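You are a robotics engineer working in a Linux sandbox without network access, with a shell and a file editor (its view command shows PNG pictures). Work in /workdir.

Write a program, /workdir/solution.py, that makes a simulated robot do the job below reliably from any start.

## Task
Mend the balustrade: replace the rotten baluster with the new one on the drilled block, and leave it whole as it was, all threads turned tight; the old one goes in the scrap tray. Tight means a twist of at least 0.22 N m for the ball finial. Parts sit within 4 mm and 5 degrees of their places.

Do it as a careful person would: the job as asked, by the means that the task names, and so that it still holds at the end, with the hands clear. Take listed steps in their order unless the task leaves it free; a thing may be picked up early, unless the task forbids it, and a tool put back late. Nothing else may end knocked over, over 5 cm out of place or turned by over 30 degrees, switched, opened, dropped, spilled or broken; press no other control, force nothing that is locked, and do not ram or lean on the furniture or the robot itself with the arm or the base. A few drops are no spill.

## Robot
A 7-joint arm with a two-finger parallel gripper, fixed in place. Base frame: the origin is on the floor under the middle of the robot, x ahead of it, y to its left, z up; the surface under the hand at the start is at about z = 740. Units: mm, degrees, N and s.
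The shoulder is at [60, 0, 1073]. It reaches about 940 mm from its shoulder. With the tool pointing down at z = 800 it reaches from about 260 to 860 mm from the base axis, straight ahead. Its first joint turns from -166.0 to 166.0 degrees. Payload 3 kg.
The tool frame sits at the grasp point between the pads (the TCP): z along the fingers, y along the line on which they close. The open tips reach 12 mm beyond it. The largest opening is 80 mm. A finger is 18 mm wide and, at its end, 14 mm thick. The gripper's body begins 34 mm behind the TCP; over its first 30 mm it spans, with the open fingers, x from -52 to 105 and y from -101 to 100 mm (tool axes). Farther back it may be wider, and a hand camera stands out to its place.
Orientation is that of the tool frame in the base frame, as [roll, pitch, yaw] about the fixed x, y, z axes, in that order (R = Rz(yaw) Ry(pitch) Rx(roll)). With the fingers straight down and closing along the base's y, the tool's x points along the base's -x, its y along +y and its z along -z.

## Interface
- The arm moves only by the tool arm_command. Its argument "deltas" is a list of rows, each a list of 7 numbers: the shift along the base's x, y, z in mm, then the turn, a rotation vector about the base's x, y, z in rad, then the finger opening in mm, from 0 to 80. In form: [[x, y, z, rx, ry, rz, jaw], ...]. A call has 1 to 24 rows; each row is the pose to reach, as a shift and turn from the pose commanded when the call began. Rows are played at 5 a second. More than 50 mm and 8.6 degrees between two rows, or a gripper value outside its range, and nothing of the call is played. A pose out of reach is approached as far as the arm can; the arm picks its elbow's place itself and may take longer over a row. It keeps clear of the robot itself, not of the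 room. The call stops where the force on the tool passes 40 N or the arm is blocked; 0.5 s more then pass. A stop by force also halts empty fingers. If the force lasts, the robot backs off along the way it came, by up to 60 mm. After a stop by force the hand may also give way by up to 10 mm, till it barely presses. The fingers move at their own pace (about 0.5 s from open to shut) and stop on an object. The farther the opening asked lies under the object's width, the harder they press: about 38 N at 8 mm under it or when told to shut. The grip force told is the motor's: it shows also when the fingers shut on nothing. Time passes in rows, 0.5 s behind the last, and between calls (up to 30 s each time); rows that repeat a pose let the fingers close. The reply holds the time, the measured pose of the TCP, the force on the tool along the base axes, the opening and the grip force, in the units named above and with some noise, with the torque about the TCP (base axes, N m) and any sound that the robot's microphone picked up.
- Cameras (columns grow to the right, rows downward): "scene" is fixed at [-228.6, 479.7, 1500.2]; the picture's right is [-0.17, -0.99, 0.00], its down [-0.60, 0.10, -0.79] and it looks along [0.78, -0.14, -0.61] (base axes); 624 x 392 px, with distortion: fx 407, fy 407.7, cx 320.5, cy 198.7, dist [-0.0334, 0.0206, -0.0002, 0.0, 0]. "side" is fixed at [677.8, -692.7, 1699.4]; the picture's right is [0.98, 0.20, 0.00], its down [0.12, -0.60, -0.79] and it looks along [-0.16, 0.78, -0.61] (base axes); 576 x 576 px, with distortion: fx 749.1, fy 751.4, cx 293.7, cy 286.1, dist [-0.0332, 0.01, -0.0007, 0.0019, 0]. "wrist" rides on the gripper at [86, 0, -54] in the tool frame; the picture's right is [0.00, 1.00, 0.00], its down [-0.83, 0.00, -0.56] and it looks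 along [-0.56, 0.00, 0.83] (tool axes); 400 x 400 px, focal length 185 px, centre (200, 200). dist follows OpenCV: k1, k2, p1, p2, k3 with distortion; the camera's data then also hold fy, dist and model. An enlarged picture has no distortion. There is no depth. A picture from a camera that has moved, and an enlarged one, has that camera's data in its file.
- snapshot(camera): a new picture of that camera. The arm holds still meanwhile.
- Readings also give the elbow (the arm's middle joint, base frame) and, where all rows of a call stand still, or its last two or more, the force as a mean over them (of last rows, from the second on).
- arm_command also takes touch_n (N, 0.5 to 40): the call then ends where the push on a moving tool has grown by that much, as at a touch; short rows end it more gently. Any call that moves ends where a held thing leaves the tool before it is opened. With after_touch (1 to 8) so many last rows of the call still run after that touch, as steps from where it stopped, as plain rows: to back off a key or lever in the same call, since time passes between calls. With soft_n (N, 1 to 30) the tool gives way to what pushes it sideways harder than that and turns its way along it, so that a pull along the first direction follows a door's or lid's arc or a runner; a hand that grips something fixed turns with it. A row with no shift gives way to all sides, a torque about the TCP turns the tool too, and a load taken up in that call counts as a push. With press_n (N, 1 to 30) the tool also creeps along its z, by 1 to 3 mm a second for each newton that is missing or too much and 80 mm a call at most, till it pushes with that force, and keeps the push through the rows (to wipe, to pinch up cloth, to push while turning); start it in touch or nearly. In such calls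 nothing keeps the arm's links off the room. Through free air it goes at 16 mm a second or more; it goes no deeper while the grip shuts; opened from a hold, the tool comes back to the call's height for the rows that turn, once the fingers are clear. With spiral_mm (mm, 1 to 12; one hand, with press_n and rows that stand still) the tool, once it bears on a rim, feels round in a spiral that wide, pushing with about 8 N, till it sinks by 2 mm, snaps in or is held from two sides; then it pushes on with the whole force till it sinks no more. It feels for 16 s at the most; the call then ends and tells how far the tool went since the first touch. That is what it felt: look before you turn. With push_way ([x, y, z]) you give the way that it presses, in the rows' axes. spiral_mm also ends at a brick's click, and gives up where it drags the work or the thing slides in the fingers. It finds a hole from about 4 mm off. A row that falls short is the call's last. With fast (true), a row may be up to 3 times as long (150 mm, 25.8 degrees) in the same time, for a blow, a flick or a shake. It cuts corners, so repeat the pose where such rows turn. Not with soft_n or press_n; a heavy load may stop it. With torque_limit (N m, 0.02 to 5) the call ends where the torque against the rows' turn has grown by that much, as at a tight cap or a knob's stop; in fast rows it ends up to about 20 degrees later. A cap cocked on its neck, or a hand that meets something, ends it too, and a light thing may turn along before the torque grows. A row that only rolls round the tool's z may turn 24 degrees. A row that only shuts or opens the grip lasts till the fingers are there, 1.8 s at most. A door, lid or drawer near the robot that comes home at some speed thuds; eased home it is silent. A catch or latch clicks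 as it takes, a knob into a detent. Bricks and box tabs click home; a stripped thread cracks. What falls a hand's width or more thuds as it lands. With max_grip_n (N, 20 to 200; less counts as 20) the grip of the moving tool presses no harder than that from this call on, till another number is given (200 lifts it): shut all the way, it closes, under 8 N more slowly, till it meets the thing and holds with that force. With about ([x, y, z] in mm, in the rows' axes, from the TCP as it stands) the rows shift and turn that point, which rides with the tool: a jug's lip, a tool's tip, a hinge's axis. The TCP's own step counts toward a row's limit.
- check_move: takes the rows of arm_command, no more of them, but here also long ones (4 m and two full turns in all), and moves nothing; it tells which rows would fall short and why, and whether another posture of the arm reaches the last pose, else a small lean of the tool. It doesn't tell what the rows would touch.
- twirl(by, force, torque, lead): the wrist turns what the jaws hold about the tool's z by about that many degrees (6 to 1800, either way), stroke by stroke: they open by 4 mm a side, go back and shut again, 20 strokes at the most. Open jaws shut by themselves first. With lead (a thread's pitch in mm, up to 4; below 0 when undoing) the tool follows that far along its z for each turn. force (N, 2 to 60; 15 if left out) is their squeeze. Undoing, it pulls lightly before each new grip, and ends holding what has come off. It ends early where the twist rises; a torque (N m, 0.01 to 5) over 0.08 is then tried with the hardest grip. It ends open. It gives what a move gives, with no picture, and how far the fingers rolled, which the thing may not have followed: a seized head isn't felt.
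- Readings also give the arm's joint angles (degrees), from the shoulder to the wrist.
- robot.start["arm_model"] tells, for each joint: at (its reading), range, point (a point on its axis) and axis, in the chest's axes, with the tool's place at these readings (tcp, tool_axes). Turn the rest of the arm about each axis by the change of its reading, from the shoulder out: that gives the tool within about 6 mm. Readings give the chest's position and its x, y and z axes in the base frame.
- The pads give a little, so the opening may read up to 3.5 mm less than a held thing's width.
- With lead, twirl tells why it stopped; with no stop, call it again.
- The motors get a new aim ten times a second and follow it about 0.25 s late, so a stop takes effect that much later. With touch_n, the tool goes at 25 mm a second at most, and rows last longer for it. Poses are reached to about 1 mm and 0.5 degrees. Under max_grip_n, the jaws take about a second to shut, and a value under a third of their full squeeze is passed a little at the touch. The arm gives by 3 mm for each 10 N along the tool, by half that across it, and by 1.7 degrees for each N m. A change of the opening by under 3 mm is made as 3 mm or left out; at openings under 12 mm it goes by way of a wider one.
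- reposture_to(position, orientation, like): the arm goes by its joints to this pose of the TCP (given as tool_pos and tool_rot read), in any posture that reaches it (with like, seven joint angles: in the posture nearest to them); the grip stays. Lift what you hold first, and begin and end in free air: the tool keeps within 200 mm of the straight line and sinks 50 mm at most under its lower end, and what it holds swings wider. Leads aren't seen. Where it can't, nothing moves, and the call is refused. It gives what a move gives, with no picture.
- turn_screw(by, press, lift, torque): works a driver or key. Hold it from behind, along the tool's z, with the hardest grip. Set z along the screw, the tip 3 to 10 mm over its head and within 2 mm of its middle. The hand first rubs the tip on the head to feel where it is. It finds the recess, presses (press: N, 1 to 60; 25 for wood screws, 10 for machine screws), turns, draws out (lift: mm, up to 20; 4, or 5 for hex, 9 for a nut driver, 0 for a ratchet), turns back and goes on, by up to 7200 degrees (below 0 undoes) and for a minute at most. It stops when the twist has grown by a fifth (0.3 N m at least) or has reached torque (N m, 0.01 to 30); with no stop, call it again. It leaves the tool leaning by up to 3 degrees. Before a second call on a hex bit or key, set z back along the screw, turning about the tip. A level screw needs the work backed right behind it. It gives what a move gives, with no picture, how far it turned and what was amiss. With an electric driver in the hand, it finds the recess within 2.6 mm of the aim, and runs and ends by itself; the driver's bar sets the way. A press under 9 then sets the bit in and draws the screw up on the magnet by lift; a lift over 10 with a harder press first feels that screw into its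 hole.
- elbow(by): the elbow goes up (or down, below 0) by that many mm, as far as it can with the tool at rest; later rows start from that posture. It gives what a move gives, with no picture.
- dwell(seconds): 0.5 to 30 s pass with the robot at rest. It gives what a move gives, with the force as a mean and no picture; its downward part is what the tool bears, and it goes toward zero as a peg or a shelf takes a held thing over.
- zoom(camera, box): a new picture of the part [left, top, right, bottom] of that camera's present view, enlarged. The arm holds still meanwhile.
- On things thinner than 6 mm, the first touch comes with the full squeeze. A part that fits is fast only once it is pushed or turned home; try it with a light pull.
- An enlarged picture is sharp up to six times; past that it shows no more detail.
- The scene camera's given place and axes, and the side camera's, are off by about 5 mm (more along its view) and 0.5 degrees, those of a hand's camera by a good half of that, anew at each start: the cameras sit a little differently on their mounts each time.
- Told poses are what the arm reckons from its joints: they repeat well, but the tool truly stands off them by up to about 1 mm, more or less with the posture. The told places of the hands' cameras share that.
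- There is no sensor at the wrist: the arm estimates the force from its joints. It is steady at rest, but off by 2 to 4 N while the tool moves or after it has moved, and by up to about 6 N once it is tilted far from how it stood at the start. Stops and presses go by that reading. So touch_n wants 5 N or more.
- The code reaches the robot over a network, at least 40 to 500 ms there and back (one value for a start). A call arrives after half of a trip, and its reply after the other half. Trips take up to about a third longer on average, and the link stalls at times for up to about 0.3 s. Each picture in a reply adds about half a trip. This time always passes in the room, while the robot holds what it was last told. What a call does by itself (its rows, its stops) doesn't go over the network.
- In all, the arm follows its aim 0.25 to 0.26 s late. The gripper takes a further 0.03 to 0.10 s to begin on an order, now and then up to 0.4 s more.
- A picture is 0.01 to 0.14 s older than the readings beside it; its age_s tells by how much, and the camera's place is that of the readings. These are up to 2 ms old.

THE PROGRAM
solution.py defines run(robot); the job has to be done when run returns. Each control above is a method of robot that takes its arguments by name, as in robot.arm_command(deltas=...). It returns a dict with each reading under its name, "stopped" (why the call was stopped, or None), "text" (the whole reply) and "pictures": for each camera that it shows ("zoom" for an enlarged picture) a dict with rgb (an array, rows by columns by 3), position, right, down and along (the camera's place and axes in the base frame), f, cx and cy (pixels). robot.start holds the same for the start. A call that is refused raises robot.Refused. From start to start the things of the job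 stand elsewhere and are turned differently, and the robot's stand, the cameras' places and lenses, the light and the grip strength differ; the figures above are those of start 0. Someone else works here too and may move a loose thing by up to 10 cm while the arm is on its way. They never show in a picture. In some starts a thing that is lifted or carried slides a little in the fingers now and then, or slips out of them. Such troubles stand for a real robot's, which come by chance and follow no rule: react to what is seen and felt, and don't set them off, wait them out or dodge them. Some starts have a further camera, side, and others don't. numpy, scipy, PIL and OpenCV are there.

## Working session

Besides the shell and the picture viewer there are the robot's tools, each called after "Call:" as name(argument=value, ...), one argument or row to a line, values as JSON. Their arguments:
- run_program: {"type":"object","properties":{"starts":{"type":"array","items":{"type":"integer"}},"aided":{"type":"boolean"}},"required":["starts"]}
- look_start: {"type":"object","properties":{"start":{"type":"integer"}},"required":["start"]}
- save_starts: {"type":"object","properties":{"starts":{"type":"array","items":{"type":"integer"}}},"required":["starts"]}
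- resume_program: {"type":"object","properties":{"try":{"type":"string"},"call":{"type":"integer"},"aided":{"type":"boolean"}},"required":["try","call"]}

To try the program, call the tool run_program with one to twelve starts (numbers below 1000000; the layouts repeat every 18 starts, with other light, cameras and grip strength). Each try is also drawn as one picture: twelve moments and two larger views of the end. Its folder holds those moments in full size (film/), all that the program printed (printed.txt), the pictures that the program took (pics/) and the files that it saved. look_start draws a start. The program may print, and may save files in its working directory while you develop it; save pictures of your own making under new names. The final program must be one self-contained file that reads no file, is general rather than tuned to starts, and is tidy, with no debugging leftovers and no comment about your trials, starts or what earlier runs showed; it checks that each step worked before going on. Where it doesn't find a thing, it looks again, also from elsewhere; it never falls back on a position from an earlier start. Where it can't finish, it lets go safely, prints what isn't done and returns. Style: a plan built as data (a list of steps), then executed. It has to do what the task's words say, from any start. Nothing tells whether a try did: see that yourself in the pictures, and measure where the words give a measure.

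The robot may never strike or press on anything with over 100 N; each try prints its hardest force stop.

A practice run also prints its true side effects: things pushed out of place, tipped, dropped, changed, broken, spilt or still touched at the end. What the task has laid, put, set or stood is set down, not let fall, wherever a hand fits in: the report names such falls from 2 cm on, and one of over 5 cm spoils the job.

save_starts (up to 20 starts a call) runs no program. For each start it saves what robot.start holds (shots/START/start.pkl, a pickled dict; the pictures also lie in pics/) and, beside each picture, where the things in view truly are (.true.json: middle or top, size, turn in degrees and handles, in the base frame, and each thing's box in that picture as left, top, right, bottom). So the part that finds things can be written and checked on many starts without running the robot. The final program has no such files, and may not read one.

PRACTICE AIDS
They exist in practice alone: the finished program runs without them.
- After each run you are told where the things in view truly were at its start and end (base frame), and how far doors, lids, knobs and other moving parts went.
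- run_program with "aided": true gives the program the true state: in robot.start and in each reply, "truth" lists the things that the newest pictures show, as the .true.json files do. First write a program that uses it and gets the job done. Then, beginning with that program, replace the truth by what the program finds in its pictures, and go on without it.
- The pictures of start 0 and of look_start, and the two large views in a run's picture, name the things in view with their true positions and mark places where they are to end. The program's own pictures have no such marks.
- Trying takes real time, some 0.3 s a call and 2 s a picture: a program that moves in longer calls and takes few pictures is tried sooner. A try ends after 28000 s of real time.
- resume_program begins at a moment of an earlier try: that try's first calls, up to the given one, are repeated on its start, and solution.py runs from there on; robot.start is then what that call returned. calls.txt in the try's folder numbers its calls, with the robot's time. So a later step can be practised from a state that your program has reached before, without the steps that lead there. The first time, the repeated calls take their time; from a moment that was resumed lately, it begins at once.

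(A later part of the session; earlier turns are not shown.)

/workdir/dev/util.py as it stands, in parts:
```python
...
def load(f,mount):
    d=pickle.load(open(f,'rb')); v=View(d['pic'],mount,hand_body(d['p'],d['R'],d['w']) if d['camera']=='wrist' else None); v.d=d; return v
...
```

```bash
cd /workdir; ls; ls src dev runs; cat src/10_geometry.py
```

```text
dev
pics
runs
shots
solution.py
src
start0
dev:
base.py
c1.py
e1.py
e2.py
e3.py
e4.py
e5.py
e6.py
e7.py
e8.py
g1.py
g2.py
g2.txt
m.png
mont.py
sc0.png
sc1.png
sc2.png
top.py
util.py
vm.py
wr.png

runs:
002_start1
003_start17
004_start17
005_start17
006_start7
007_start7
008_start7
009_start7
010_start7
011_start7
012_start7

src:
10_geometry.py
20_parts.py
30_vision.py
import math

import cv2
import numpy as np
from scipy import ndimage
from scipy.spatial.transform import Rotation

# ---------------------------------------------------------------- geometry

UP = np.array([0.0, 0.0, 1.0])
TOOL_DOWN = np.diag([-1.0, 1.0, -1.0])
SHOULDER = np.array([60.0, 0.0, 1073.0])
BENCH_Z = 740.0


def vec(*xyz):
    return np.array(xyz, float)


def unit(v):
    return v / max(np.linalg.norm(v), 1e-9)


def wrap(angle, middle=0.0, period=360.0):
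    return (angle - middle + period / 2) % period - period / 2 + middle


def heading(angle):
    return vec(math.cos(math.radians(angle)), math.sin(math.radians(angle)), 0)


def bearing(v):
    return math.degrees(math.atan2(v[1], v[0]))


def azimuth(point):
    return bearing(point - SHOULDER)


def turn(rotvec):
    return Rotation.from_rotvec(rotvec).as_matrix()


def yawed(angle):
    return turn(UP * math.radians(angle))


def swing(a, b):
    """The smallest rotation that takes direction a to direction b."""
    axis = np.cross(a, b)
    return turn(unit(axis) * math.atan2(np.linalg.norm(axis), a @ b))


def angle_between(a, b):
    return math.degrees(math.atan2(np.linalg.norm(np.cross(a, b)), a @ b))


def tool_axes(angles):
    """Tool axes for (yaw, lean, roll). At zero the fingers point down; lean tips them along yaw."""
    yaw, lean, roll = angles
    return Rotation.from_euler("ZYX", [yaw, -lean, roll], degrees=True).as_matrix() @ TOOL_DOWN


def tool_angles(axes, near_yaw):
    yaw, pitch, roll = Rotation.from_matrix(axes @ TOOL_DOWN).as_euler("ZYX", degrees=True)
    return vec(wrap(yaw, near_yaw), -pitch, roll)


class Box:
    """A block with rounded edges."""

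    def __init__(self, low, high, rounding=0.5):
        self.low, self.high, self.rounding = vec(*low), vec(*high), rounding

    def edges(self, eye, spacing):
        middle, half = (self.low + self.high) / 2, (self.high - self.low) / 2
        core = half - self.rounding
        eye, axes, found = eye - middle, np.eye(3), []
        for k in range(3):
            i, j = (k + 1) % 3, (k + 2) % 3
            count = max(2, int(2 * half[k] / spacing))
            run = np.outer(np.linspace(-1, 1, count) * max(core[k] - 2, 0), axes[k])
            for si in (-1, 1):
                for sj in (-1, 1):
                    facing = int(si * eye[i] > half[i]) + int(sj * eye[j] > half[j])
                    if facing == 0:
                        continue
                    corner = si * core[i] * axes[i] + sj * core[j] * axes[j]
                    out = unit(si * axes[i] + sj * axes[j])
                    if facing == 1:
                        normal = unit(np.cross(axes[k], eye - corner))
                        out = normal * np.sign(normal @ out)
                    weight = 1.0 if facing == 1 else 0.5 / max(1.0, self.rounding)
                    found.append(edge_rows(middle + corner + self.rounding * out + run, axes[k], weight))
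        return found

    def blocks(self, points, eye):
        inset = 0.3 + 0.35 * self.rounding
        ray = eye - points
        ray[np.abs(ray) < 1e-9] = 1e-9
        a, b = (self.low + inset - points) / ray, (self.high - inset - points) / ray
        enter, leave = np.minimum(a, b).max(1), np.maximum(a, b).min(1)
        return (leave > np.maximum(enter, 0)) & (enter < 1)

    def fill(self, spacing):
        lines = [np.linspace(a, b, int((b - a) / spacing) + 2) for a, b in zip(self.low, self.high)]
        return np.stack(np.meshgrid(*lines), -1).reshape(-1, 3)


class Lathe:
    """A turned solid about an upright axis; the profile lists (radius, height) from the foot up."""

    def __init__(self, profile, x=0.0):
        self.profile, self.origin = np.array(profile, float), vec(x, 0, 0)

    def edges(self, eye, spacing):
        eye = eye - self.origin
        rho, towards = math.hypot(eye[0], eye[1]) + 1e-9, math.atan2(eye[1], eye[0])
        rings = np.vstack([[0, self.profile[0, 1]], self.profile, [0, self.profile[-1, 1]]])
        steps = np.diff(rings, axis=0)
        lengths = np.linalg.norm(steps, axis=1)
        normals = np.c_[steps[:, 1], -steps[:, 0]] / lengths[:, None]
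        found = []
        for (r, z), (dr, dz), (nr, nz), length in zip(rings, steps, normals, lengths):
            cosine = (r - nz * (eye[2] - z) / nr) / rho if nr > 1e-6 else 2
            if abs(cosine) < 1:
                count = max(1, round(length / spacing))
                s = (np.arange(count) + 0.5) / count
                for phi in (towards + math.acos(cosine), towards - math.acos(cosine)):
                    out = vec(math.cos(phi), math.sin(phi), 0)
                    points = np.outer(r + s * dr, out) + np.outer(z + s * dz, UP)
                    found.append(edge_rows(self.origin + points, unit(dr * out + dz * UP), 1.0))
        for (r, z), below, above in zip(rings[1:-1], normals, normals[1:]):
            if below[0] * above[1] - below[1] * above[0] <= 0:
                continue
            phi = np.linspace(0, 2 * math.pi, max(10, int(2 * math.pi * r / spacing)), endpoint=False)
            seen = sum((n[0] * (rho * np.cos(phi) - r) + n[1] * (eye[2] - z) > 0) * 1 for n in (below, above))
            weight = np.where(seen == 1, 1.0, np.where((seen == 2) & (below @ above < 0.4), 0.5, 0.0))
            found.append(circle_rows(self.origin + z * UP, r, phi + towards, weight)[weight > 0])
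        return found

    def blocks(self, points, eye):
        start, ray = points - self.origin, eye - points
        a = (ray[:, :2] ** 2).sum(1) + 1e-9
        b = (ray[:, :2] * start[:, :2]).sum(1)
        root = b * b - a * ((start[:, :2] ** 2).sum(1) - self.profile[:, 0].max() ** 2)
        hit = np.zeros(len(points), bool)
        near = np.flatnonzero(root > 0)
        ends = np.clip((-b[near, None] + np.sqrt(root[near, None]) * [-1, 1]) / a[near, None], 0, 1)
        s = ends[:, :1] + np.diff(ends) * np.linspace(0, 1, 24)
        path = start[near, None] + s[..., None] * ray[near, None]
        radius = np.interp(path[..., 2], self.profile[:, 1], self.profile[:, 0], left=0, right=0)
        inside = (path[..., 2] > self.profile[0, 1] + 0.2) & (path[..., 2] < self.profile[-1, 1] - 0.2)
        hit[near] = (inside & (np.hypot(path[..., 0], path[..., 1]) < radius - 0.3)).any(1)
        return hit

    def fill(self, spacing):
        heights = np.linspace(self.profile[0, 1], self.profile[-1, 1], int(np.ptp(self.profile[:, 1]) / spacing) + 2)
        radii = np.interp(heights, self.profile[:, 1], self.profile[:, 0])
        ring = np.array([heading(a) for a in range(0, 360, 45)] + [vec(0, 0, 0)])
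        return self.origin + np.concatenate([r * ring + z * UP for r, z in zip(radii, heights)])


class Hole:
    """The mouth of a drilled hole in a face that looks up (side 1) or down (side -1)."""

    def __init__(self, x, z, radius, side=1):
        self.centre, self.radius, self.side = vec(x, 0, z), radius, side

    def edges(self, eye, spacing):
        if (eye[2] - self.centre[2]) * self.side <= 0:
            return []
        return [circle_rows(self.centre, self.radius, np.linspace(0, 2 * math.pi, 20, endpoint=False), 1.0)]

    def blocks(self, points, eye):
        return np.zeros(len(points), bool)

    def fill(self, spacing):
        return self.centre[None]


def edge_rows(points, tangents, weights):
    """Edge samples as rows of point, tangent and weight."""
    rows = np.empty((len(points), 7))
    rows[:, :3], rows[:, 3:6], rows[:, 6] = points, tangents, weights
    return rows


def circle_rows(centre, radius, phi, weights):
    c, s = np.cos(phi), np.sin(phi)
    return edge_rows(centre + radius * np.c_[c, s, 0 * c], np.c_[-s, c, 0 * c], weights)


class Body:
    """A rigid thing: solids in its own frame, with that frame's origin and axes in the base frame."""

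    def __init__(self, name, solids, origin=(0, 0, 0), axes=None):
        self.name, self.solids = name, solids
        self.origin, self.axes = vec(*origin), np.eye(3) if axes is None else axes

    def world(self, local):
        return self.origin + np.asarray(local, float) @ self.axes.T

    def local(self, world):
        return (world - self.origin) @ self.axes

    def pose(self):
        return self.origin.copy(), self.axes.copy()

    def put(self, origin, axes):
        self.origin, self.axes = origin.copy(), axes.copy()

    def yaw(self):
        return bearing(self.axes[:, 0])

    def tilt(self):
        return angle_between(self.axes[:, 2], UP)

    def edges(self, eye, spacing):
        eye = self.local(eye)
        rows = np.vstack([np.zeros((0, 7))] + [e for s in self.solids for e in s.edges(eye, spacing)])
        return edge_rows(self.world(rows[:, :3]), rows[:, 3:6] @ self.axes.T, rows[:, 6])

    def blocks(self, points, eye):
        points, eye = self.local(points), self.local(eye)
        return np.any([s.blocks(points, eye) for s in self.solids], axis=0)

    def fill(self, spacing):
        return self.world(np.vstack([s.fill(spacing) for s in self.solids]))


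def move_together(bodies, pivot, shift, rotation):
    for body in bodies:
        body.put(pivot + shift + rotation @ (body.origin - pivot), rotation @ body.axes)
```

```bash
cd /workdir; cat src/20_parts.py src/30_vision.py
```

```text
# ---------------------------------------------------------------- the parts (mm)

STUD_X = (-135.0, 135.0)
SOCKET_X = (-81.0, -27.0, 27.0, 81.0)
SILL_TOP, POST_TOP, STUD_TOP = 36.0, 166.0, 211.0
SHOULDER_Z, TIP_Z = 65.0, 77.5          # a baluster's shoulders and tenon tips, from its middle
FINIAL_FOOT = 28.8                      # from the middle of the ball down to the finial's foot
THREAD_PITCH, THREAD_DEPTH = 1.25, 7.5

HALF_BALUSTER = [(11.2, 1.2), (10.5, 2.6), (7, 6.4), (8.2, 16), (13, 41), (12.3, 47.4), (8.2, 53.2), (11.4, 56.2),
                 (11.4, SHOULDER_Z), (6.1, SHOULDER_Z + 0.01), (6.1, 71), (5.4, 73.5), (3.5, TIP_Z)]
BALUSTER = [Lathe([(r, -z) for r, z in HALF_BALUSTER[::-1]] + HALF_BALUSTER)]
FINIAL = [Lathe([(14.2, -FINIAL_FOOT), (14.2, -23.3), (7.4, -16.8), (8.4, -14.5), (13.7, -10.2), (16.7, -2.7),
                 (16.7, 2.7), (13.5, 10.6), (8.1, 14.7), (2.3, 16.8)])]
SILL = ([Box((-165, -42.5, 0), (165, 42.5, SILL_TOP))]
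        + [Box((x - 17, -17, SILL_TOP), (x + 17, 17, POST_TOP)) for x in STUD_X]
        + [Lathe([(4, POST_TOP), (4, STUD_TOP - 1.5), (2.8, STUD_TOP)], x) for x in STUD_X]
        + [Hole(x, SILL_TOP, 6.5) for x in SOCKET_X])
DRILLED_RAIL = ([Box((-160, -19, -7), (160, 19, 7))]
                + [Hole(x, 7, 5) for x in STUD_X] + [Hole(x, 7, 6.5) for x in SOCKET_X])
HANDRAIL = [Box((-172.5, -25, -11), (172.5, 25, 11), 2.0)] + [Hole(x, 11, 5) for x in STUD_X]
BLOCK = [Box((-35, -35, 0), (35, 35, 24))]
TRAY = ([Box((-60, y - 3, 0), (60, y + 3, 30), 2.0) for y in (-102, 102)]
        + [Box((x - 3, -105, 0), (x + 3, 105, 30), 2.0) for x in (-57, 57)])


def hand_body(position, axes, opening):
    """What of the gripper hides things from its own camera."""
    solids = [Box((-40, -110, -110), (17, 110, -33))]
    for side in (-1, 1):
        for x, (y0, y1), (z0, z1) in ((11, (-1.5, 16), (-14, 14)), (13, (3, 24), (-24, -5)), (14, (8, 34), (-40, -16))):
            ys = sorted((side * (opening / 2 + y0), side * (opening / 2 + y1)))
            solids.append(Box((-x, ys[0], z0), (x, ys[1], z1)))
    return Body("hand", solids, position, axes)


# ---------------------------------------------------------------- pictures

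class Mount:
    """How far a camera truly sits from its told place, in the camera's own axes."""

    def __init__(self):
        self.shift, self.rotation = np.zeros(3), np.eye(3)


class View:
    """One picture with its camera."""

    def __init__(self, picture, mount, hand=None):
        self.mount, self.hand = mount, hand
        self.told_eye = vec(*picture["position"])
        self.told_axes = Rotation.from_matrix(np.array([picture[k] for k in ("right", "down", "along")]).T).as_matrix()
        self.f, self.centre = float(picture["f"]), vec(picture["cx"], picture["cy"]) - 0.5
        self.rgb = np.ascontiguousarray(picture["rgb"], np.uint8)
        if picture.get("dist") is not None:
            lens, plain = (np.array([[self.f, 0, self.centre[0]], [0, fy, self.centre[1]], [0, 0, 1]])
                           for fy in (picture.get("fy", self.f), self.f))
            self.rgb = cv2.undistort(self.rgb, lens, np.array(picture["dist"], float), None, plain)
        r, g, b = np.log(cv2.GaussianBlur(self.rgb.astype(np.float32), (0, 0), 0.8) + 10).transpose(2, 0, 1)
        self.colour = np.dstack([(r + g + b) / 3, r - g, g - b])
        self.size = vec(self.rgb.shape[1], self.rgb.shape[0])

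    @property
    def eye(self):
        return self.told_eye + self.told_axes @ self.mount.shift

    @property
    def axes(self):
        return self.told_axes @ self.mount.rotation

    def project(self, points):
        local = (points - self.eye) @ self.axes
        depth = np.maximum(local[..., 2], 1e-3)
        return self.centre + self.f * local[..., :2] / depth[..., None], depth

    def shows(self, points, margin=2):
        pixels, depth = self.project(points)
        return (depth > 20) & np.all((pixels > margin) & (pixels < self.size - 1 - margin), -1)

    def sample(self, image, pixels):
        return cv2.remap(image, pixels.astype(np.float32), None, cv2.INTER_LINEAR, borderMode=cv2.BORDER_REPLICATE)

    def outline(self, bodies, others):
        """The samples of the bodies' edges that this picture should show."""
        eye = self.eye
        spacing = max(2.0, 7 * np.linalg.norm(bodies[0].origin - eye) / self.f)
        rows = np.vstack([body.edges(eye, spacing) for body in bodies])
        rows = rows[self.shows(rows[:, :3], 4)]
        for body in bodies + others + ([self.hand] if self.hand else []):
            if len(rows):
                rows = rows[~body.blocks(rows[:, :3], eye)]
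        return rows


class EdgeSearch:
    """How strong the picture's edges are across each sample of a model's outline."""

    STEPS = 48

    def __init__(self, view, rows, pivot, reach):
        points, self.weight = rows[:, :3], rows[:, 6]
        pixels, depth = view.project(points)
        tangent = view.project(points + 0.1 * rows[:, 3:6])[0] - pixels
        tangent /= np.linalg.norm(tangent, axis=1, keepdims=True) + 1e-9
        normal = tangent[:, ::-1] * [1, -1]
        pixel = depth / view.f
        self.noise = np.hypot(0.15, 0.45 * pixel)
        self.step = np.maximum(reach / self.STEPS, pixel / 3)
        offsets = np.arange(-self.STEPS, self.STEPS + 1) * (self.step / pixel)[:, None]
        across = pixels[:, None] + offsets[..., None] * normal[:, None]
        gap = np.maximum(1.0, self.step / pixel)[:, None, None] * normal[:, None]
        change = sum(view.sample(view.colour, across + gap + k * tangent[:, None])
                     - view.sample(view.colour, across - gap + k * tangent[:, None]) for k in (-2, 0, 2)) / 3
        self.strength = np.linalg.norm(change * [1.0, 1.6, 1.0], axis=2)

        local = (points - view.eye) @ view.axes
        by_local = np.c_[normal, -(normal * local[:, :2]).sum(1) / local[:, 2]]
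        by_world = by_local @ view.axes.T
        self.by_body = np.c_[by_world, np.cross(points - pivot, by_world)]
        self.by_mount = -np.c_[by_local, np.cross(local, by_local)]

    def peaks(self, count=4):
        """The strongest edges across each sample: their offsets in mm and how much they count."""
        s = self.strength
        height = np.where((s[:, 1:-1] > s[:, :-2]) & (s[:, 1:-1] >= s[:, 2:]), s[:, 1:-1], 0)
        index = np.argsort(-height, axis=1)[:, :count]
        before, top, after = (np.take_along_axis(s, index + k, 1) for k in range(3))
        between = np.clip(0.5 * (before - after) / np.minimum(before - 2 * top + after, -1e-9), -1, 1)
        height = np.take_along_axis(height, index, 1)
        return (index + 1 + between - self.STEPS) * self.step[:, None], height ** 2 / (height ** 2 + 0.06 ** 2)

    def score(self, changes):
        """For each change of pose, how well the outline would lie on edges."""
        worth = ndimage.maximum_filter1d(self.strength / (self.strength + 0.12), 5, axis=1)
        worth -= worth.mean(1, keepdims=True)
        keep = np.arange(0, len(worth), 1 + len(worth) // 250)
        index = np.rint(changes @ self.by_body[keep].T / self.step[keep]).astype(int) + self.STEPS
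        return (worth[keep, np.clip(index, 0, 2 * self.STEPS)] * self.weight[keep]).sum(1)


def fit(views, bodies, others, spread, search=True, mount=None):
    """Move the bodies together until their outlines lie on the edges in the pictures.

    spread is how far the pose may be off: mm along, then degrees about, the first body's axes.
    With mount, that camera's seat is corrected too. Returns the share of the outline that was seen.
    """
    lead, others = bodies[0], [b for b in others if b not in bodies]
    sigma = np.r_[spread[:3], np.radians(spread[3:]), (3.0,) * 3, (0.006,) * 3] + 1e-7
    if mount is None:
        sigma[6:] = 1e-7
    frame = np.kron(np.eye(2), lead.axes)
    extent = np.linalg.norm(lead.fill(200) - lead.origin, axis=1).max()
    widest = max(3.0, 1.3 * (sigma[:3].max() + extent * sigma[3:6].max()))
    total, seen = np.zeros(12), 0.0
    for stage, reach in enumerate((widest, min(widest, 5.0), 3.0, 2.0)):
        outlines = [(view, view.outline(bodies, others)) for view in views]
        searches = [EdgeSearch(view, rows, lead.origin, reach) for view, rows in outlines if len(rows) > 5]
        if not searches:
            return 0.0
        change = np.zeros(12)
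        if stage == 0 and search:
            random, width = np.random.default_rng(0), sigma[:6]
            for _ in range(4):
                tried = change[:6] + np.vstack([np.zeros(6), random.uniform(-1, 1, (2500, 6))]) * width
                change[:6] = tried[np.argmax(sum(s.score(tried @ frame.T) for s in searches))]
                width = width * 0.45
        slopes = np.vstack([np.c_[s.by_body @ frame, s.by_mount * (mount is not None)] for s in searches])
        offsets, worth = (np.vstack(x) for x in zip(*(s.peaks() for s in searches)))
        noise, weight = (np.concatenate([getattr(s, k) for s in searches]) for k in ("noise", "weight"))
        for blur in np.geomspace(reach / 3, reach / 12, 8):
            miss = offsets - (slopes @ change)[:, None]
            share = worth * np.exp(-0.5 * miss ** 2 / (blur ** 2 + 2 * noise[:, None] ** 2))
            share /= share.sum(1, keepdims=True) + 0.15
            w = 0.2 * weight / noise ** 2
            normal = (slopes.T * (w * share.sum(1))) @ slopes + np.diag(sigma ** -2.0)
            pull = slopes.T @ (w * (share * offsets).sum(1)) - total / sigma ** 2
            change = sigma * np.linalg.solve(normal * np.outer(sigma, sigma), pull * sigma)
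        total += change
        motion = frame @ change[:6]
        move_together(bodies, lead.origin.copy(), motion[:3], turn(motion[3:]))
        if mount is not None:
            mount.shift = mount.shift + mount.rotation @ change[6:9]
            mount.rotation = mount.rotation @ turn(change[9:])
        on_edge = (np.abs(miss) < 0.3 + 2 * noise[:, None]) & (worth > 0.3)
        seen = (weight * on_edge.any(1)).sum() / (weight.sum() + 3)
    return seen
```

```bash
cd /workdir; cat dev/util.py dev/base.py dev/vm.py; nproc; free -g
```

```text
import glob,pickle,sys,json
src=''.join(open(f).read() for f in sorted(glob.glob('/workdir/src/[1-9]*.py')))
exec(compile(src,'solution','exec'))
np.set_printoptions(precision=2,suppress=True,linewidth=200)
def load(f,mount):
    d=pickle.load(open(f,'rb')); v=View(d['pic'],mount,hand_body(d['p'],d['R'],d['w']) if d['camera']=='wrist' else None); v.d=d; return v
def draw(v,bodies,others=[],k=2,crop=None):
    im=cv2.resize(v.rgb[...,::-1],None,fx=k,fy=k,interpolation=cv2.INTER_CUBIC)
    rows=v.outline(bodies,[o for o in others if o not in bodies]); px=(v.project(rows[:,:3])[0]+.5)*k-.5
    for p,w in zip(px,rows[:,6]): cv2.circle(im,(int(p[0]*16),int(p[1]*16)),16,(0,255,0) if w==1 else (255,0,255),-1,cv2.LINE_AA,4)
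    return im
def sheet(ims,cols,out='/workdir/dev/m.png'):
    h=max(i.shape[0] for i in ims); w=max(i.shape[1] for i in ims)
    rows=(len(ims)+cols-1)//cols; M=np.zeros((rows*h,cols*w,3),np.uint8)
    for i,im in enumerate(ims): M[i//cols*h:i//cols*h+im.shape[0],i%cols*w:i%cols*w+im.shape[1]]=im
    cv2.imwrite(out,M)
def assembly(x,y,yaw):
    s=Body('sill',SILL,(x,y,740),yawed(yaw)); A=s.axes
    return [s,Body('dr',DRILLED_RAIL,s.world((0,0,173)),A),Body('hr',HANDRAIL,s.world((0,0,191)),A)]+[Body('b',BALUSTER,s.world((x,0,101)),A) for x in SOCKET_X]+[Body('f',FINIAL,s.world((x,0,202+FINIAL_FOOT)),A) for x in STUD_X]
import numpy as np, math, pickle, cv2
from scipy.spatial.transform import Rotation as Rot
R0=np.diag([-1.,1.,-1.])
SH=np.array([60.,0.,1073.])
def ori(yaw,pitch=0.,roll=0.): return Rot.from_euler('ZYX',[yaw,-pitch,roll],degrees=True).as_matrix()@R0
def az(p): return math.degrees(math.atan2(p[1],p[0]-60))
def wrap(a,c=0,per=360): return (a-c+per/2)%per-per/2+c
def dirv(a): return np.array([math.cos(math.radians(a)),math.sin(math.radians(a)),0.])
def stretch(p,R):
    z=R[:,2]; v=np.array(p)-207*z-SH; a=v@z; b=np.linalg.norm(v-a*z)
    return math.hypot(a,b-88)
def extra(r): return [l for l in r['text'].split('\n') if not l.startswith(('tool_','chest','elbow','joint','ft_','torque:','gripper','clock','mean'))]
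class Arm:
    def __init__(s,robot):
        s.r=robot; s.take(robot.start); s.jaw=robot.start['gripper_width']; s.sync(); s.n=0
    def sync(s):
        s.cp=s.p.copy(); a=Rot.from_matrix(s.R@R0).as_euler('ZYX',degrees=True); s.ca=np.array([wrap(a[0],az(s.p)-s.q[6]),-a[1],a[2]])
    def take(s,r):
        if 'tool_pos' in r:
            s.last=r; s.p=np.array(r['tool_pos'],float); s.R=Rot.from_euler('xyz',r['tool_rot'],degrees=True).as_matrix()
            s.F=np.array(r['ft_force']); s.T=np.array(r['torque']); s.w=r['gripper_width']; s.q=r['joint angles']
        if 'truth' in r: s.truth=r['truth']
        return r
    def rows(s,poses,**kw):
        for i in range(0,len(poses),24):
            part=poses[i:i+24]; Rc=ori(*s.ca)
            d=[list(map(float,p-s.cp))+list(map(float,Rot.from_matrix(ori(*a)@Rc.T).as_rotvec()))+[float(j)] for p,a,j in part]
            r=s.take(s.r.arm_command(deltas=d,**kw))
            s.cp,s.ca,s.jaw=np.array(part[-1][0],float),np.array(part[-1][1],float),part[-1][2]
            if r['stopped'] or np.linalg.norm(s.p-s.cp)>6:
                print('stopped',r['stopped'],np.round(s.p-s.cp,1),extra(r)); s.sync(); break
        return r
    def go(s,p=None,a=None,jaw=None,step=40,astep=8,**kw):
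        p0,a0=s.cp,s.ca; p=p0 if p is None else np.array(p,float); a=a0 if a is None else np.array((list(a)+[0,0])[:3],float); jaw=s.jaw if jaw is None else jaw
        n=max(1,math.ceil(np.linalg.norm(p-p0)/step),math.ceil(np.linalg.norm(a-a0)/astep))
        return s.rows([(p0+(p-p0)*t,a0+(a-a0)*t,jaw) for t in np.arange(1,n+1)/n],**kw)
    def grip(s,jaw,**kw): return s.go(jaw=jaw,**kw)
    def rel(s,d,**kw): return s.go(s.cp+d,**kw)
    def show(s,tag='',*names):
        print(tag,'t',s.last['clock'],'p',s.p,'err',np.round(s.p-s.cp,1),'F',s.F,'T',s.T,'w',s.w,s.last['gripper_force'],s.last.get('sound',''),
          *[(t.get('centre'),t['yaw'],t.get('tilt')) for t in getattr(s,'truth',[]) if t['name'] in names])
    def things(s,name): return [t for t in s.truth if t['name']==name]
    def pic(s,tag,box=None,camera='wrist'):
        r=s.r.zoom(camera=camera,box=box) if box else s.r.snapshot(camera=camera)
        pic=r['pictures']['zoom' if box else camera]
        pickle.dump(dict(pic=pic,p=s.p,R=s.R,w=s.w,truth=r.get('truth'),camera=camera),open(f'v{s.n:03d}_{tag}.pkl','wb')); s.n+=1
        return pic
    def zoomat(s,tag,P,size):
        c=s.p+s.R@[86,0,-54]; d=s.R.T@(np.array(P)-c); z=d@[-.5625,0,.8268]; u=200+185.2*d[1]/z; v=200+185.2*(d@[-.8268,0,-.5625])/z
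        h=min(200,max(33,185.2*size/2/z)); u=np.clip(u,h,400-h); v=np.clip(v,h,400-h)
        return s.pic(tag,[int(u-h),int(v-h),int(u-h)+int(2*h),int(v-h)+int(2*h)])
def turning_plan(c):
    a=az(c); top=c+[0,0,30]
    if stretch(top,ori(a))<=705: return 0,a-105,a+195
    best=None
    for lean in (27,22,17):
        b=max([b for b in range(0,81,5) if stretch(c+[0,0,8],ori(a+b,lean))<=706],default=0)
        if best is None or b>=best[1]: best=lean,b
    return best[0],a-best[1],a+best[1]
def transit(A,p,a,z=1060):
    def cap(q,ang):
        q=np.array([q[0],q[1],z],float)
        while stretch(q,ori(*ang))>706: q-=5*dirv(az(q))
        return q
    a=(list(a)+[0,0])[:3]
    A.go(cap(A.cp,A.ca)); A.go(cap(p,a),a); A.go(p,a)
import sys,cv2,numpy as np,pickle
out=sys.argv[1]; cols=int(sys.argv[2]); sz=int(sys.argv[3]); fs=sys.argv[4:]
ims=[]
for f in fs:
    im=pickle.load(open(f,'rb'))['pic']['rgb'][...,::-1].copy() if f.endswith('pkl') else cv2.imread(f)
    k=sz/max(im.shape[:2]); im=cv2.resize(im,None,fx=k,fy=k,interpolation=cv2.INTER_AREA if k<1 else cv2.INTER_CUBIC)
    cv2.putText(im,f.split('/')[-1][:-4],(3,12),0,0.45,(0,255,255),1); ims.append(im)
h=max(i.shape[0] for i in ims); w=max(i.shape[1] for i in ims)
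rows=(len(ims)+cols-1)//cols; M=np.zeros((rows*h,cols*w,3),np.uint8)
for i,im in enumerate(ims): M[i//cols*h:i//cols*h+im.shape[0],i%cols*w:i%cols*w+im.shape[1]]=im
cv2.imwrite(out,M)
2
               total        used        free      shared  buff/cache   available
Mem:               3           0           3           0           0           3
Swap:              0           0           0
```

View /workdir/start0/pics/000_scene.png

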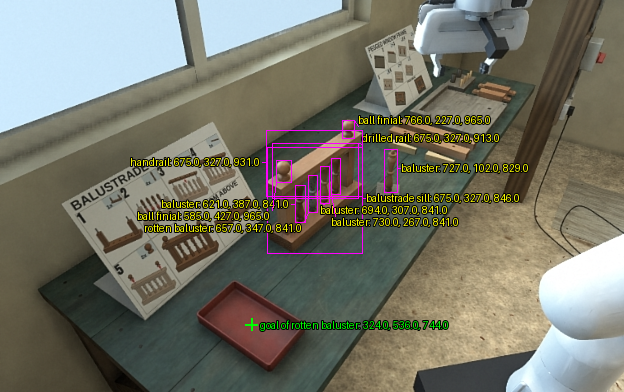

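```bash
cd /workdir; cat dev/e4.py; echo ------; cat dev/e7.py; echo -----; cat dev/top.py; cat shots/0/pics/*scene*.true.json | head -c 2500; python3 -c "
import pickle
d=pickle.load(open('shots/0/start.pkl','rb')); print(d.keys()); print({k:(v if k!='rgb' else v.shape) for k,v in d['pictures']['scene'].items()}); print({k:(v if k!='rgb' else v.shape) for k,v in d['pictures']['wrist'].items()}); print(d['arm_model'])"
```

```text
def unscrew(A,c):
    lean,lo,hi=turning_plan(c); print('plan',lean,lo,hi); st=22 if lean==0 else 8.4
    mid=az(c)
    A.jaw=60
    transit(A,c-ori(mid,lean)[:,2]*50,(mid,lean)); A.pic('fin'); A.zoomat('finz',c,70)
    A.go(c,(mid,lean),48); A.zoomat('finz',c,70)
    tot=0
    while tot<3000:
        A.go(c+[0,0,1.25*min(tot,2160)/360],(lo,lean),48,astep=st); A.grip(24)
        tot+=hi-lo
        A.go(c+[0,0,1.25*min(tot,2160)/360],(hi,lean),astep=st)
        if tot<700: A.show('stroke %d'%tot,'ball finial')
        if tot>2000:
            z=A.p[2]; A.rel([0,0,2.5]); print('pull',tot,A.p[2]-z)
            if A.p[2]-z>1.2: break
            A.rel([0,0,-2.5])
        A.grip(48)
    A.rel([0,0,15],step=5); A.show('off','ball finial')
    return lean
def run(robot):
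    A=Arm(robot)
    sill=A.things('balustrade sill')[0]; fins=[np.array(f['centre'][:2]+[970.5]) for f in A.things('ball finial')]
    S=np.array(sill['centre']); S[2]=0; sy=sill['yaw']; ex=dirv(sy); ey=dirv(sy+90); Z=np.array([0,0,1.])
    nb=[t for t in A.things('baluster') if t['centre'][2]<835][0]['centre']; nb=np.array(nb[:2]+[0.])
    # geometry views
    A.go(S-ey*170+Z*1010,(sy+90,20)); A.pic('geo'); A.zoomat('geo',S+Z*860,420)
    for x in (-135,-27,54,135):
        for z in (780,850,930): A.zoomat('geo',S+ex*x+Z*z,110)
    transit(A,nb+dirv(az(nb)+90)*-70+Z*900,(az(nb)+90,30)); A.pic('bal')
    for z in (765,800,840,880): A.zoomat('bal',nb+Z*z,80)
    A.zoomat('bal',nb+Z*830,200)
    spots=[np.array([430,430,768.5]),np.array([380,520,768.5])]
    for c,s in zip(fins,spots):
        lean=unscrew(A,c)
        transit(A,s+Z*30,(az(s),lean)); A.zoomat('heldfin',A.p,90)
        A.go(s+Z*3); A.rel([0,0,-8],touch_n=5); A.show('set','ball finial'); A.grip(55); A.go(A.cp-A.R[:,2]*50); A.zoomat('stood',s,90); A.show('left','ball finial')
------
def run(robot):
    A=Arm(robot); Z=np.array([0,0,1.]); A.jaw=15
    def T(n): 
        t=A.things(n)[0]; return np.array(t['centre']),t['yaw']
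    tray=np.array([41,677,744.]); yaw=135; e=dirv(yaw)   # foot points along e
    L=895-763.5; lean=45
    foot=tray+e*72+Z*3
    p=foot-ori(yaw,lean)[:,2]*L
    transit(A,p+Z*25,(yaw,lean)); A.show('over','rotten baluster'); A.pic('tray')
    A.rel(-Z*35,touch_n=5,max_grip_n=20); A.show('touch','rotten baluster')
    foot=A.p+A.R[:,2]*L
    for k in range(1,7):
        el=45-(45-4.3)*k/6
        A.go(foot+L*(-e*math.cos(math.radians(el))+Z*math.sin(math.radians(el))),(yaw,lean*(1-k/6)),astep=3); A.show('piv','rotten baluster','scrap tray')
        if k%2==0: A.pic('piv')
    A.grip(45); A.rel(Z*60); A.show('done','rotten baluster','scrap tray'); A.pic('tray')
    # the new one
    c=np.array([358,276,884.]); sy=-70.7; yaw=sy+90
    transit(A,c+Z*50,(yaw,0)); A.pic('new'); A.go(c); A.grip(15,max_grip_n=200); A.show('grip','baluster')
    A.rel(Z*30,step=6); A.pic('new'); A.show('up','baluster')
    h=np.array([592,512.6,896.])+[1.5,0,0]
    transit(A,h+Z*30,(yaw,0),1090); A.pic('ins'); A.zoomat('ins',h*[1,1,0]+Z*790,80)
    for k in range(8): A.rel(-Z*(16 if k==0 else 2.5)); A.show('dn')
    A.grip(40); A.rel(Z*50); A.show('in','baluster')
    c,y=T('drilled rail'); c[2]+=8; yaw=wrap(y,az(c)+45,180); A.jaw=70
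    transit(A,c+Z*40,(yaw,0)); A.go(c); A.grip(28); A.rel(Z*30); A.show('rail','drilled rail'); A.pic('held')
-----
import pickle,cv2,numpy as np,json,glob
def proj(c,P):
    d=P-np.array(c['position']); z=d@np.array(c['along']); x=d@np.array(c['right'])/z; y=d@np.array(c['down'])/z
    k=c.get('dist')
    if k is not None:
        r2=x*x+y*y; g=1+k[0]*r2+k[1]*r2*r2
        x,y=x*g+2*k[2]*x*y+k[3]*(r2+2*x*x), y*g+k[2]*(r2+2*y*y)+2*k[3]*x*y
    u=c['f']*x+c['cx']; v=c.get('fy',c['f'])*y+c['cy']; u[z<=0]=-1e4
    return u,v
ims=[]
for s in range(18):
    st=pickle.load(open(f'shots/{s}/start.pkl','rb'))
    X,Y=np.meshgrid(np.arange(1200,-300,-5.),np.arange(1000,-1000,-5.),indexing='ij'); P=np.stack([X,Y,0*X+740],-1)
    c=st['pictures']['scene']; u,v=proj(c,P)
    im=cv2.remap(c['rgb'],u.astype('f4'),v.astype('f4'),1)[...,::-1].copy()
    px=lambda p:(int((1000-p[1])/5),int((1200-p[0])/5))
    cv2.circle(im,px((60,0)),156,(0,255,255),1); cv2.circle(im,px((60,0)),60,(0,255,255),1)
    for t in json.load(open(f'shots/{s}/pics/000_scene.true.json'))['things']:
        p=t.get('centre',t.get('top')); b=cv2.boxPoints(((0,0),t['size'][:2],t['yaw']))+p[:2]
        cv2.polylines(im,[np.array([px(q) for q in b])],True,(255,0,255),1)
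    cv2.putText(im,str(s),(5,20),0,.7,(255,255,255),2); ims.append(im)
cv2.imwrite('dev/m.png',np.vstack([np.hstack((ims+[0*im]*2)[i*4:i*4+4]) for i in range(5)]))
{"time_s": 0.0, "things": [{"name": "balustrade sill", "centre": [675.0, 327.0, 846.0], "size": [330.0, 85.0, 211.0], "yaw": -48.0, "tilt": 0, "foot_top_z": [740.0, 951.0], "box": [267, 147, 362, 253]}, {"name": "baluster", "centre": [621.0, 387.0, 841.0], "size": [26.0, 26.0, 155.0], "yaw": -48.0, "tilt": 0, "foot_top_z": [763.0, 918.0], "box": [295, 185, 305, 222]}, {"name": "baluster", "centre": [727.0, 102.0, 829.0], "size": [26.0, 26.0, 155.0], "yaw": -20.0, "tilt": 0, "foot_top_z": [751.0, 906.0], "box": [384, 149, 397, 192]}, {"name": "baluster", "centre": [694.0, 307.0, 841.0], "size": [26.0, 26.0, 155.0], "yaw": -48.0, "tilt": 0, "foot_top_z": [763.0, 918.0], "box": [320, 166, 329, 203]}, {"name": "baluster", "centre": [730.0, 267.0, 841.0], "size": [26.0, 26.0, 155.0], "yaw": -48.0, "tilt": 0, "foot_top_z": [763.0, 918.0], "box": [331, 158, 340, 194]}, {"name": "drilled rail", "centre": [675.0, 327.0, 913.0], "size": [320.0, 38.0, 14.0], "yaw": -48.0, "tilt": 0, "foot_top_z": [906.0, 920.0], "box": [272, 143, 358, 198]}, {"name": "handrail", "centre": [675.0, 327.0, 931.0], "size": [345.0, 50.0, 22.0], "yaw": -48.0, "tilt": 0, "foot_top_z": [920.0, 942.0], "box": [266, 130, 362, 196]}, {"name": "ball finial", "centre": [585.0, 427.0, 965.0], "size": [34.0, 34.0, 46.0], "yaw": -48.0, "tilt": 0, "foot_top_z": [942.0, 987.0], "box": [276, 160, 291, 182]}, {"name": "ball finial", "centre": [766.0, 227.0, 965.0], "size": [34.0, 34.0, 46.0], "yaw": -48.0, "tilt": 0, "foot_top_z": [942.0, 987.0], "box": [342, 120, 354, 138]}, {"name": "rotten baluster", "centre": [657.0, 347.0, 841.0], "size": [26.0, 26.0,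 155.0], "yaw": -48.0, "tilt": 0, "foot_top_z": [763.0, 918.0], "box": [308, 175, 317, 212]}, {"name": "scrap tray", "top": [324.0, 536.0, 744.0], "size": [104.0, 194.0], "yaw": -45.0}]}dict_keys(['stopped', 'text', 'clock', 'tool_pos', 'tool_rot', 'ft_force', 'torque', 'gripper_width', 'gripper_force', 'joint angles', 'elbow', 'chest position', 'chest axes', 'pictures', 'arm_model'])
{'position': array([-228.6,  479.7, 1500.2]), 'right': array([-0.1713, -0.9852,  0.    ]), 'down': array([-0.6008,  0.1045, -0.7925]), 'along': array([ 0.7808, -0.1358, -0.6098]), 'f': 407.0, 'cx': 320.5, 'cy': 198.7, 'fy': 407.7, 'dist': array([-0.0334,  0.0206, -0.0002,  0.    ,  0.    ]), 'model': 'radial', 'age_s': 0.047, 'rgb': (392, 624, 3)}
{'position': array([ 392.3,   81.3, 1282.6]), 'right': array([-2.2e-03,  1.0e+00,  2.0e-04]), 'down': array([0.8266, 0.0017, 0.5629]), 'along': array([ 0.5629,  0.0014, -0.8266]), 'f': 185.2, 'cx': 200.0, 'cy': 200.0, 'age_s': 0.02, 'rgb': (400, 400, 3)}
{'at': [6.61, -23.92, 3.62, 120.04, 1.49, 83.87, 9.73], 'range': [[-164.0, 164.0], [-99.0, 99.0], [-164.0, 164.0], [6.0, 174.0], [-164.0, 164.0], [-33.0, 179.0], [-209.0, 119.0]], 'point': [[60.0, 0.0, 0.0], [60.0, 0.0, 0.0], [-67.3, -14.7, 288.9], [6.9, -0.9, 322.2], [391.5, 67.4, 363.0], [391.5, 67.4, 363.0], [478.2, 82.3, 256.0]], 'axis': [[0.0, 0.0, 1.0], [-0.1151, 0.9934, 0.0], [-0.4027, -0.0467, 0.9141], [-0.1722, 0.9847, -0.0256], [0.9798, 0.1686, -0.1073], [-0.1695, 0.9855, 0.0002], [-0.0006, 0.0001, -1.0]], 'slides': [False, False, False, False, False, False, False], 'tcp': [478.1, 82.4, 156.0], 'tool_axes': [[-1.0, -0.0005, 0.0006], [-0.0005, 1.0, 0.0001], [-0.0006, 0.0001, -1.0]]}
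```

```bash
cd /workdir; python3 dev/vm.py dev/m.png 4 480 $(for i in $(seq 0 17); do ls shots/$i/pics/*scene.png; done)
```

```text
(no output)
```

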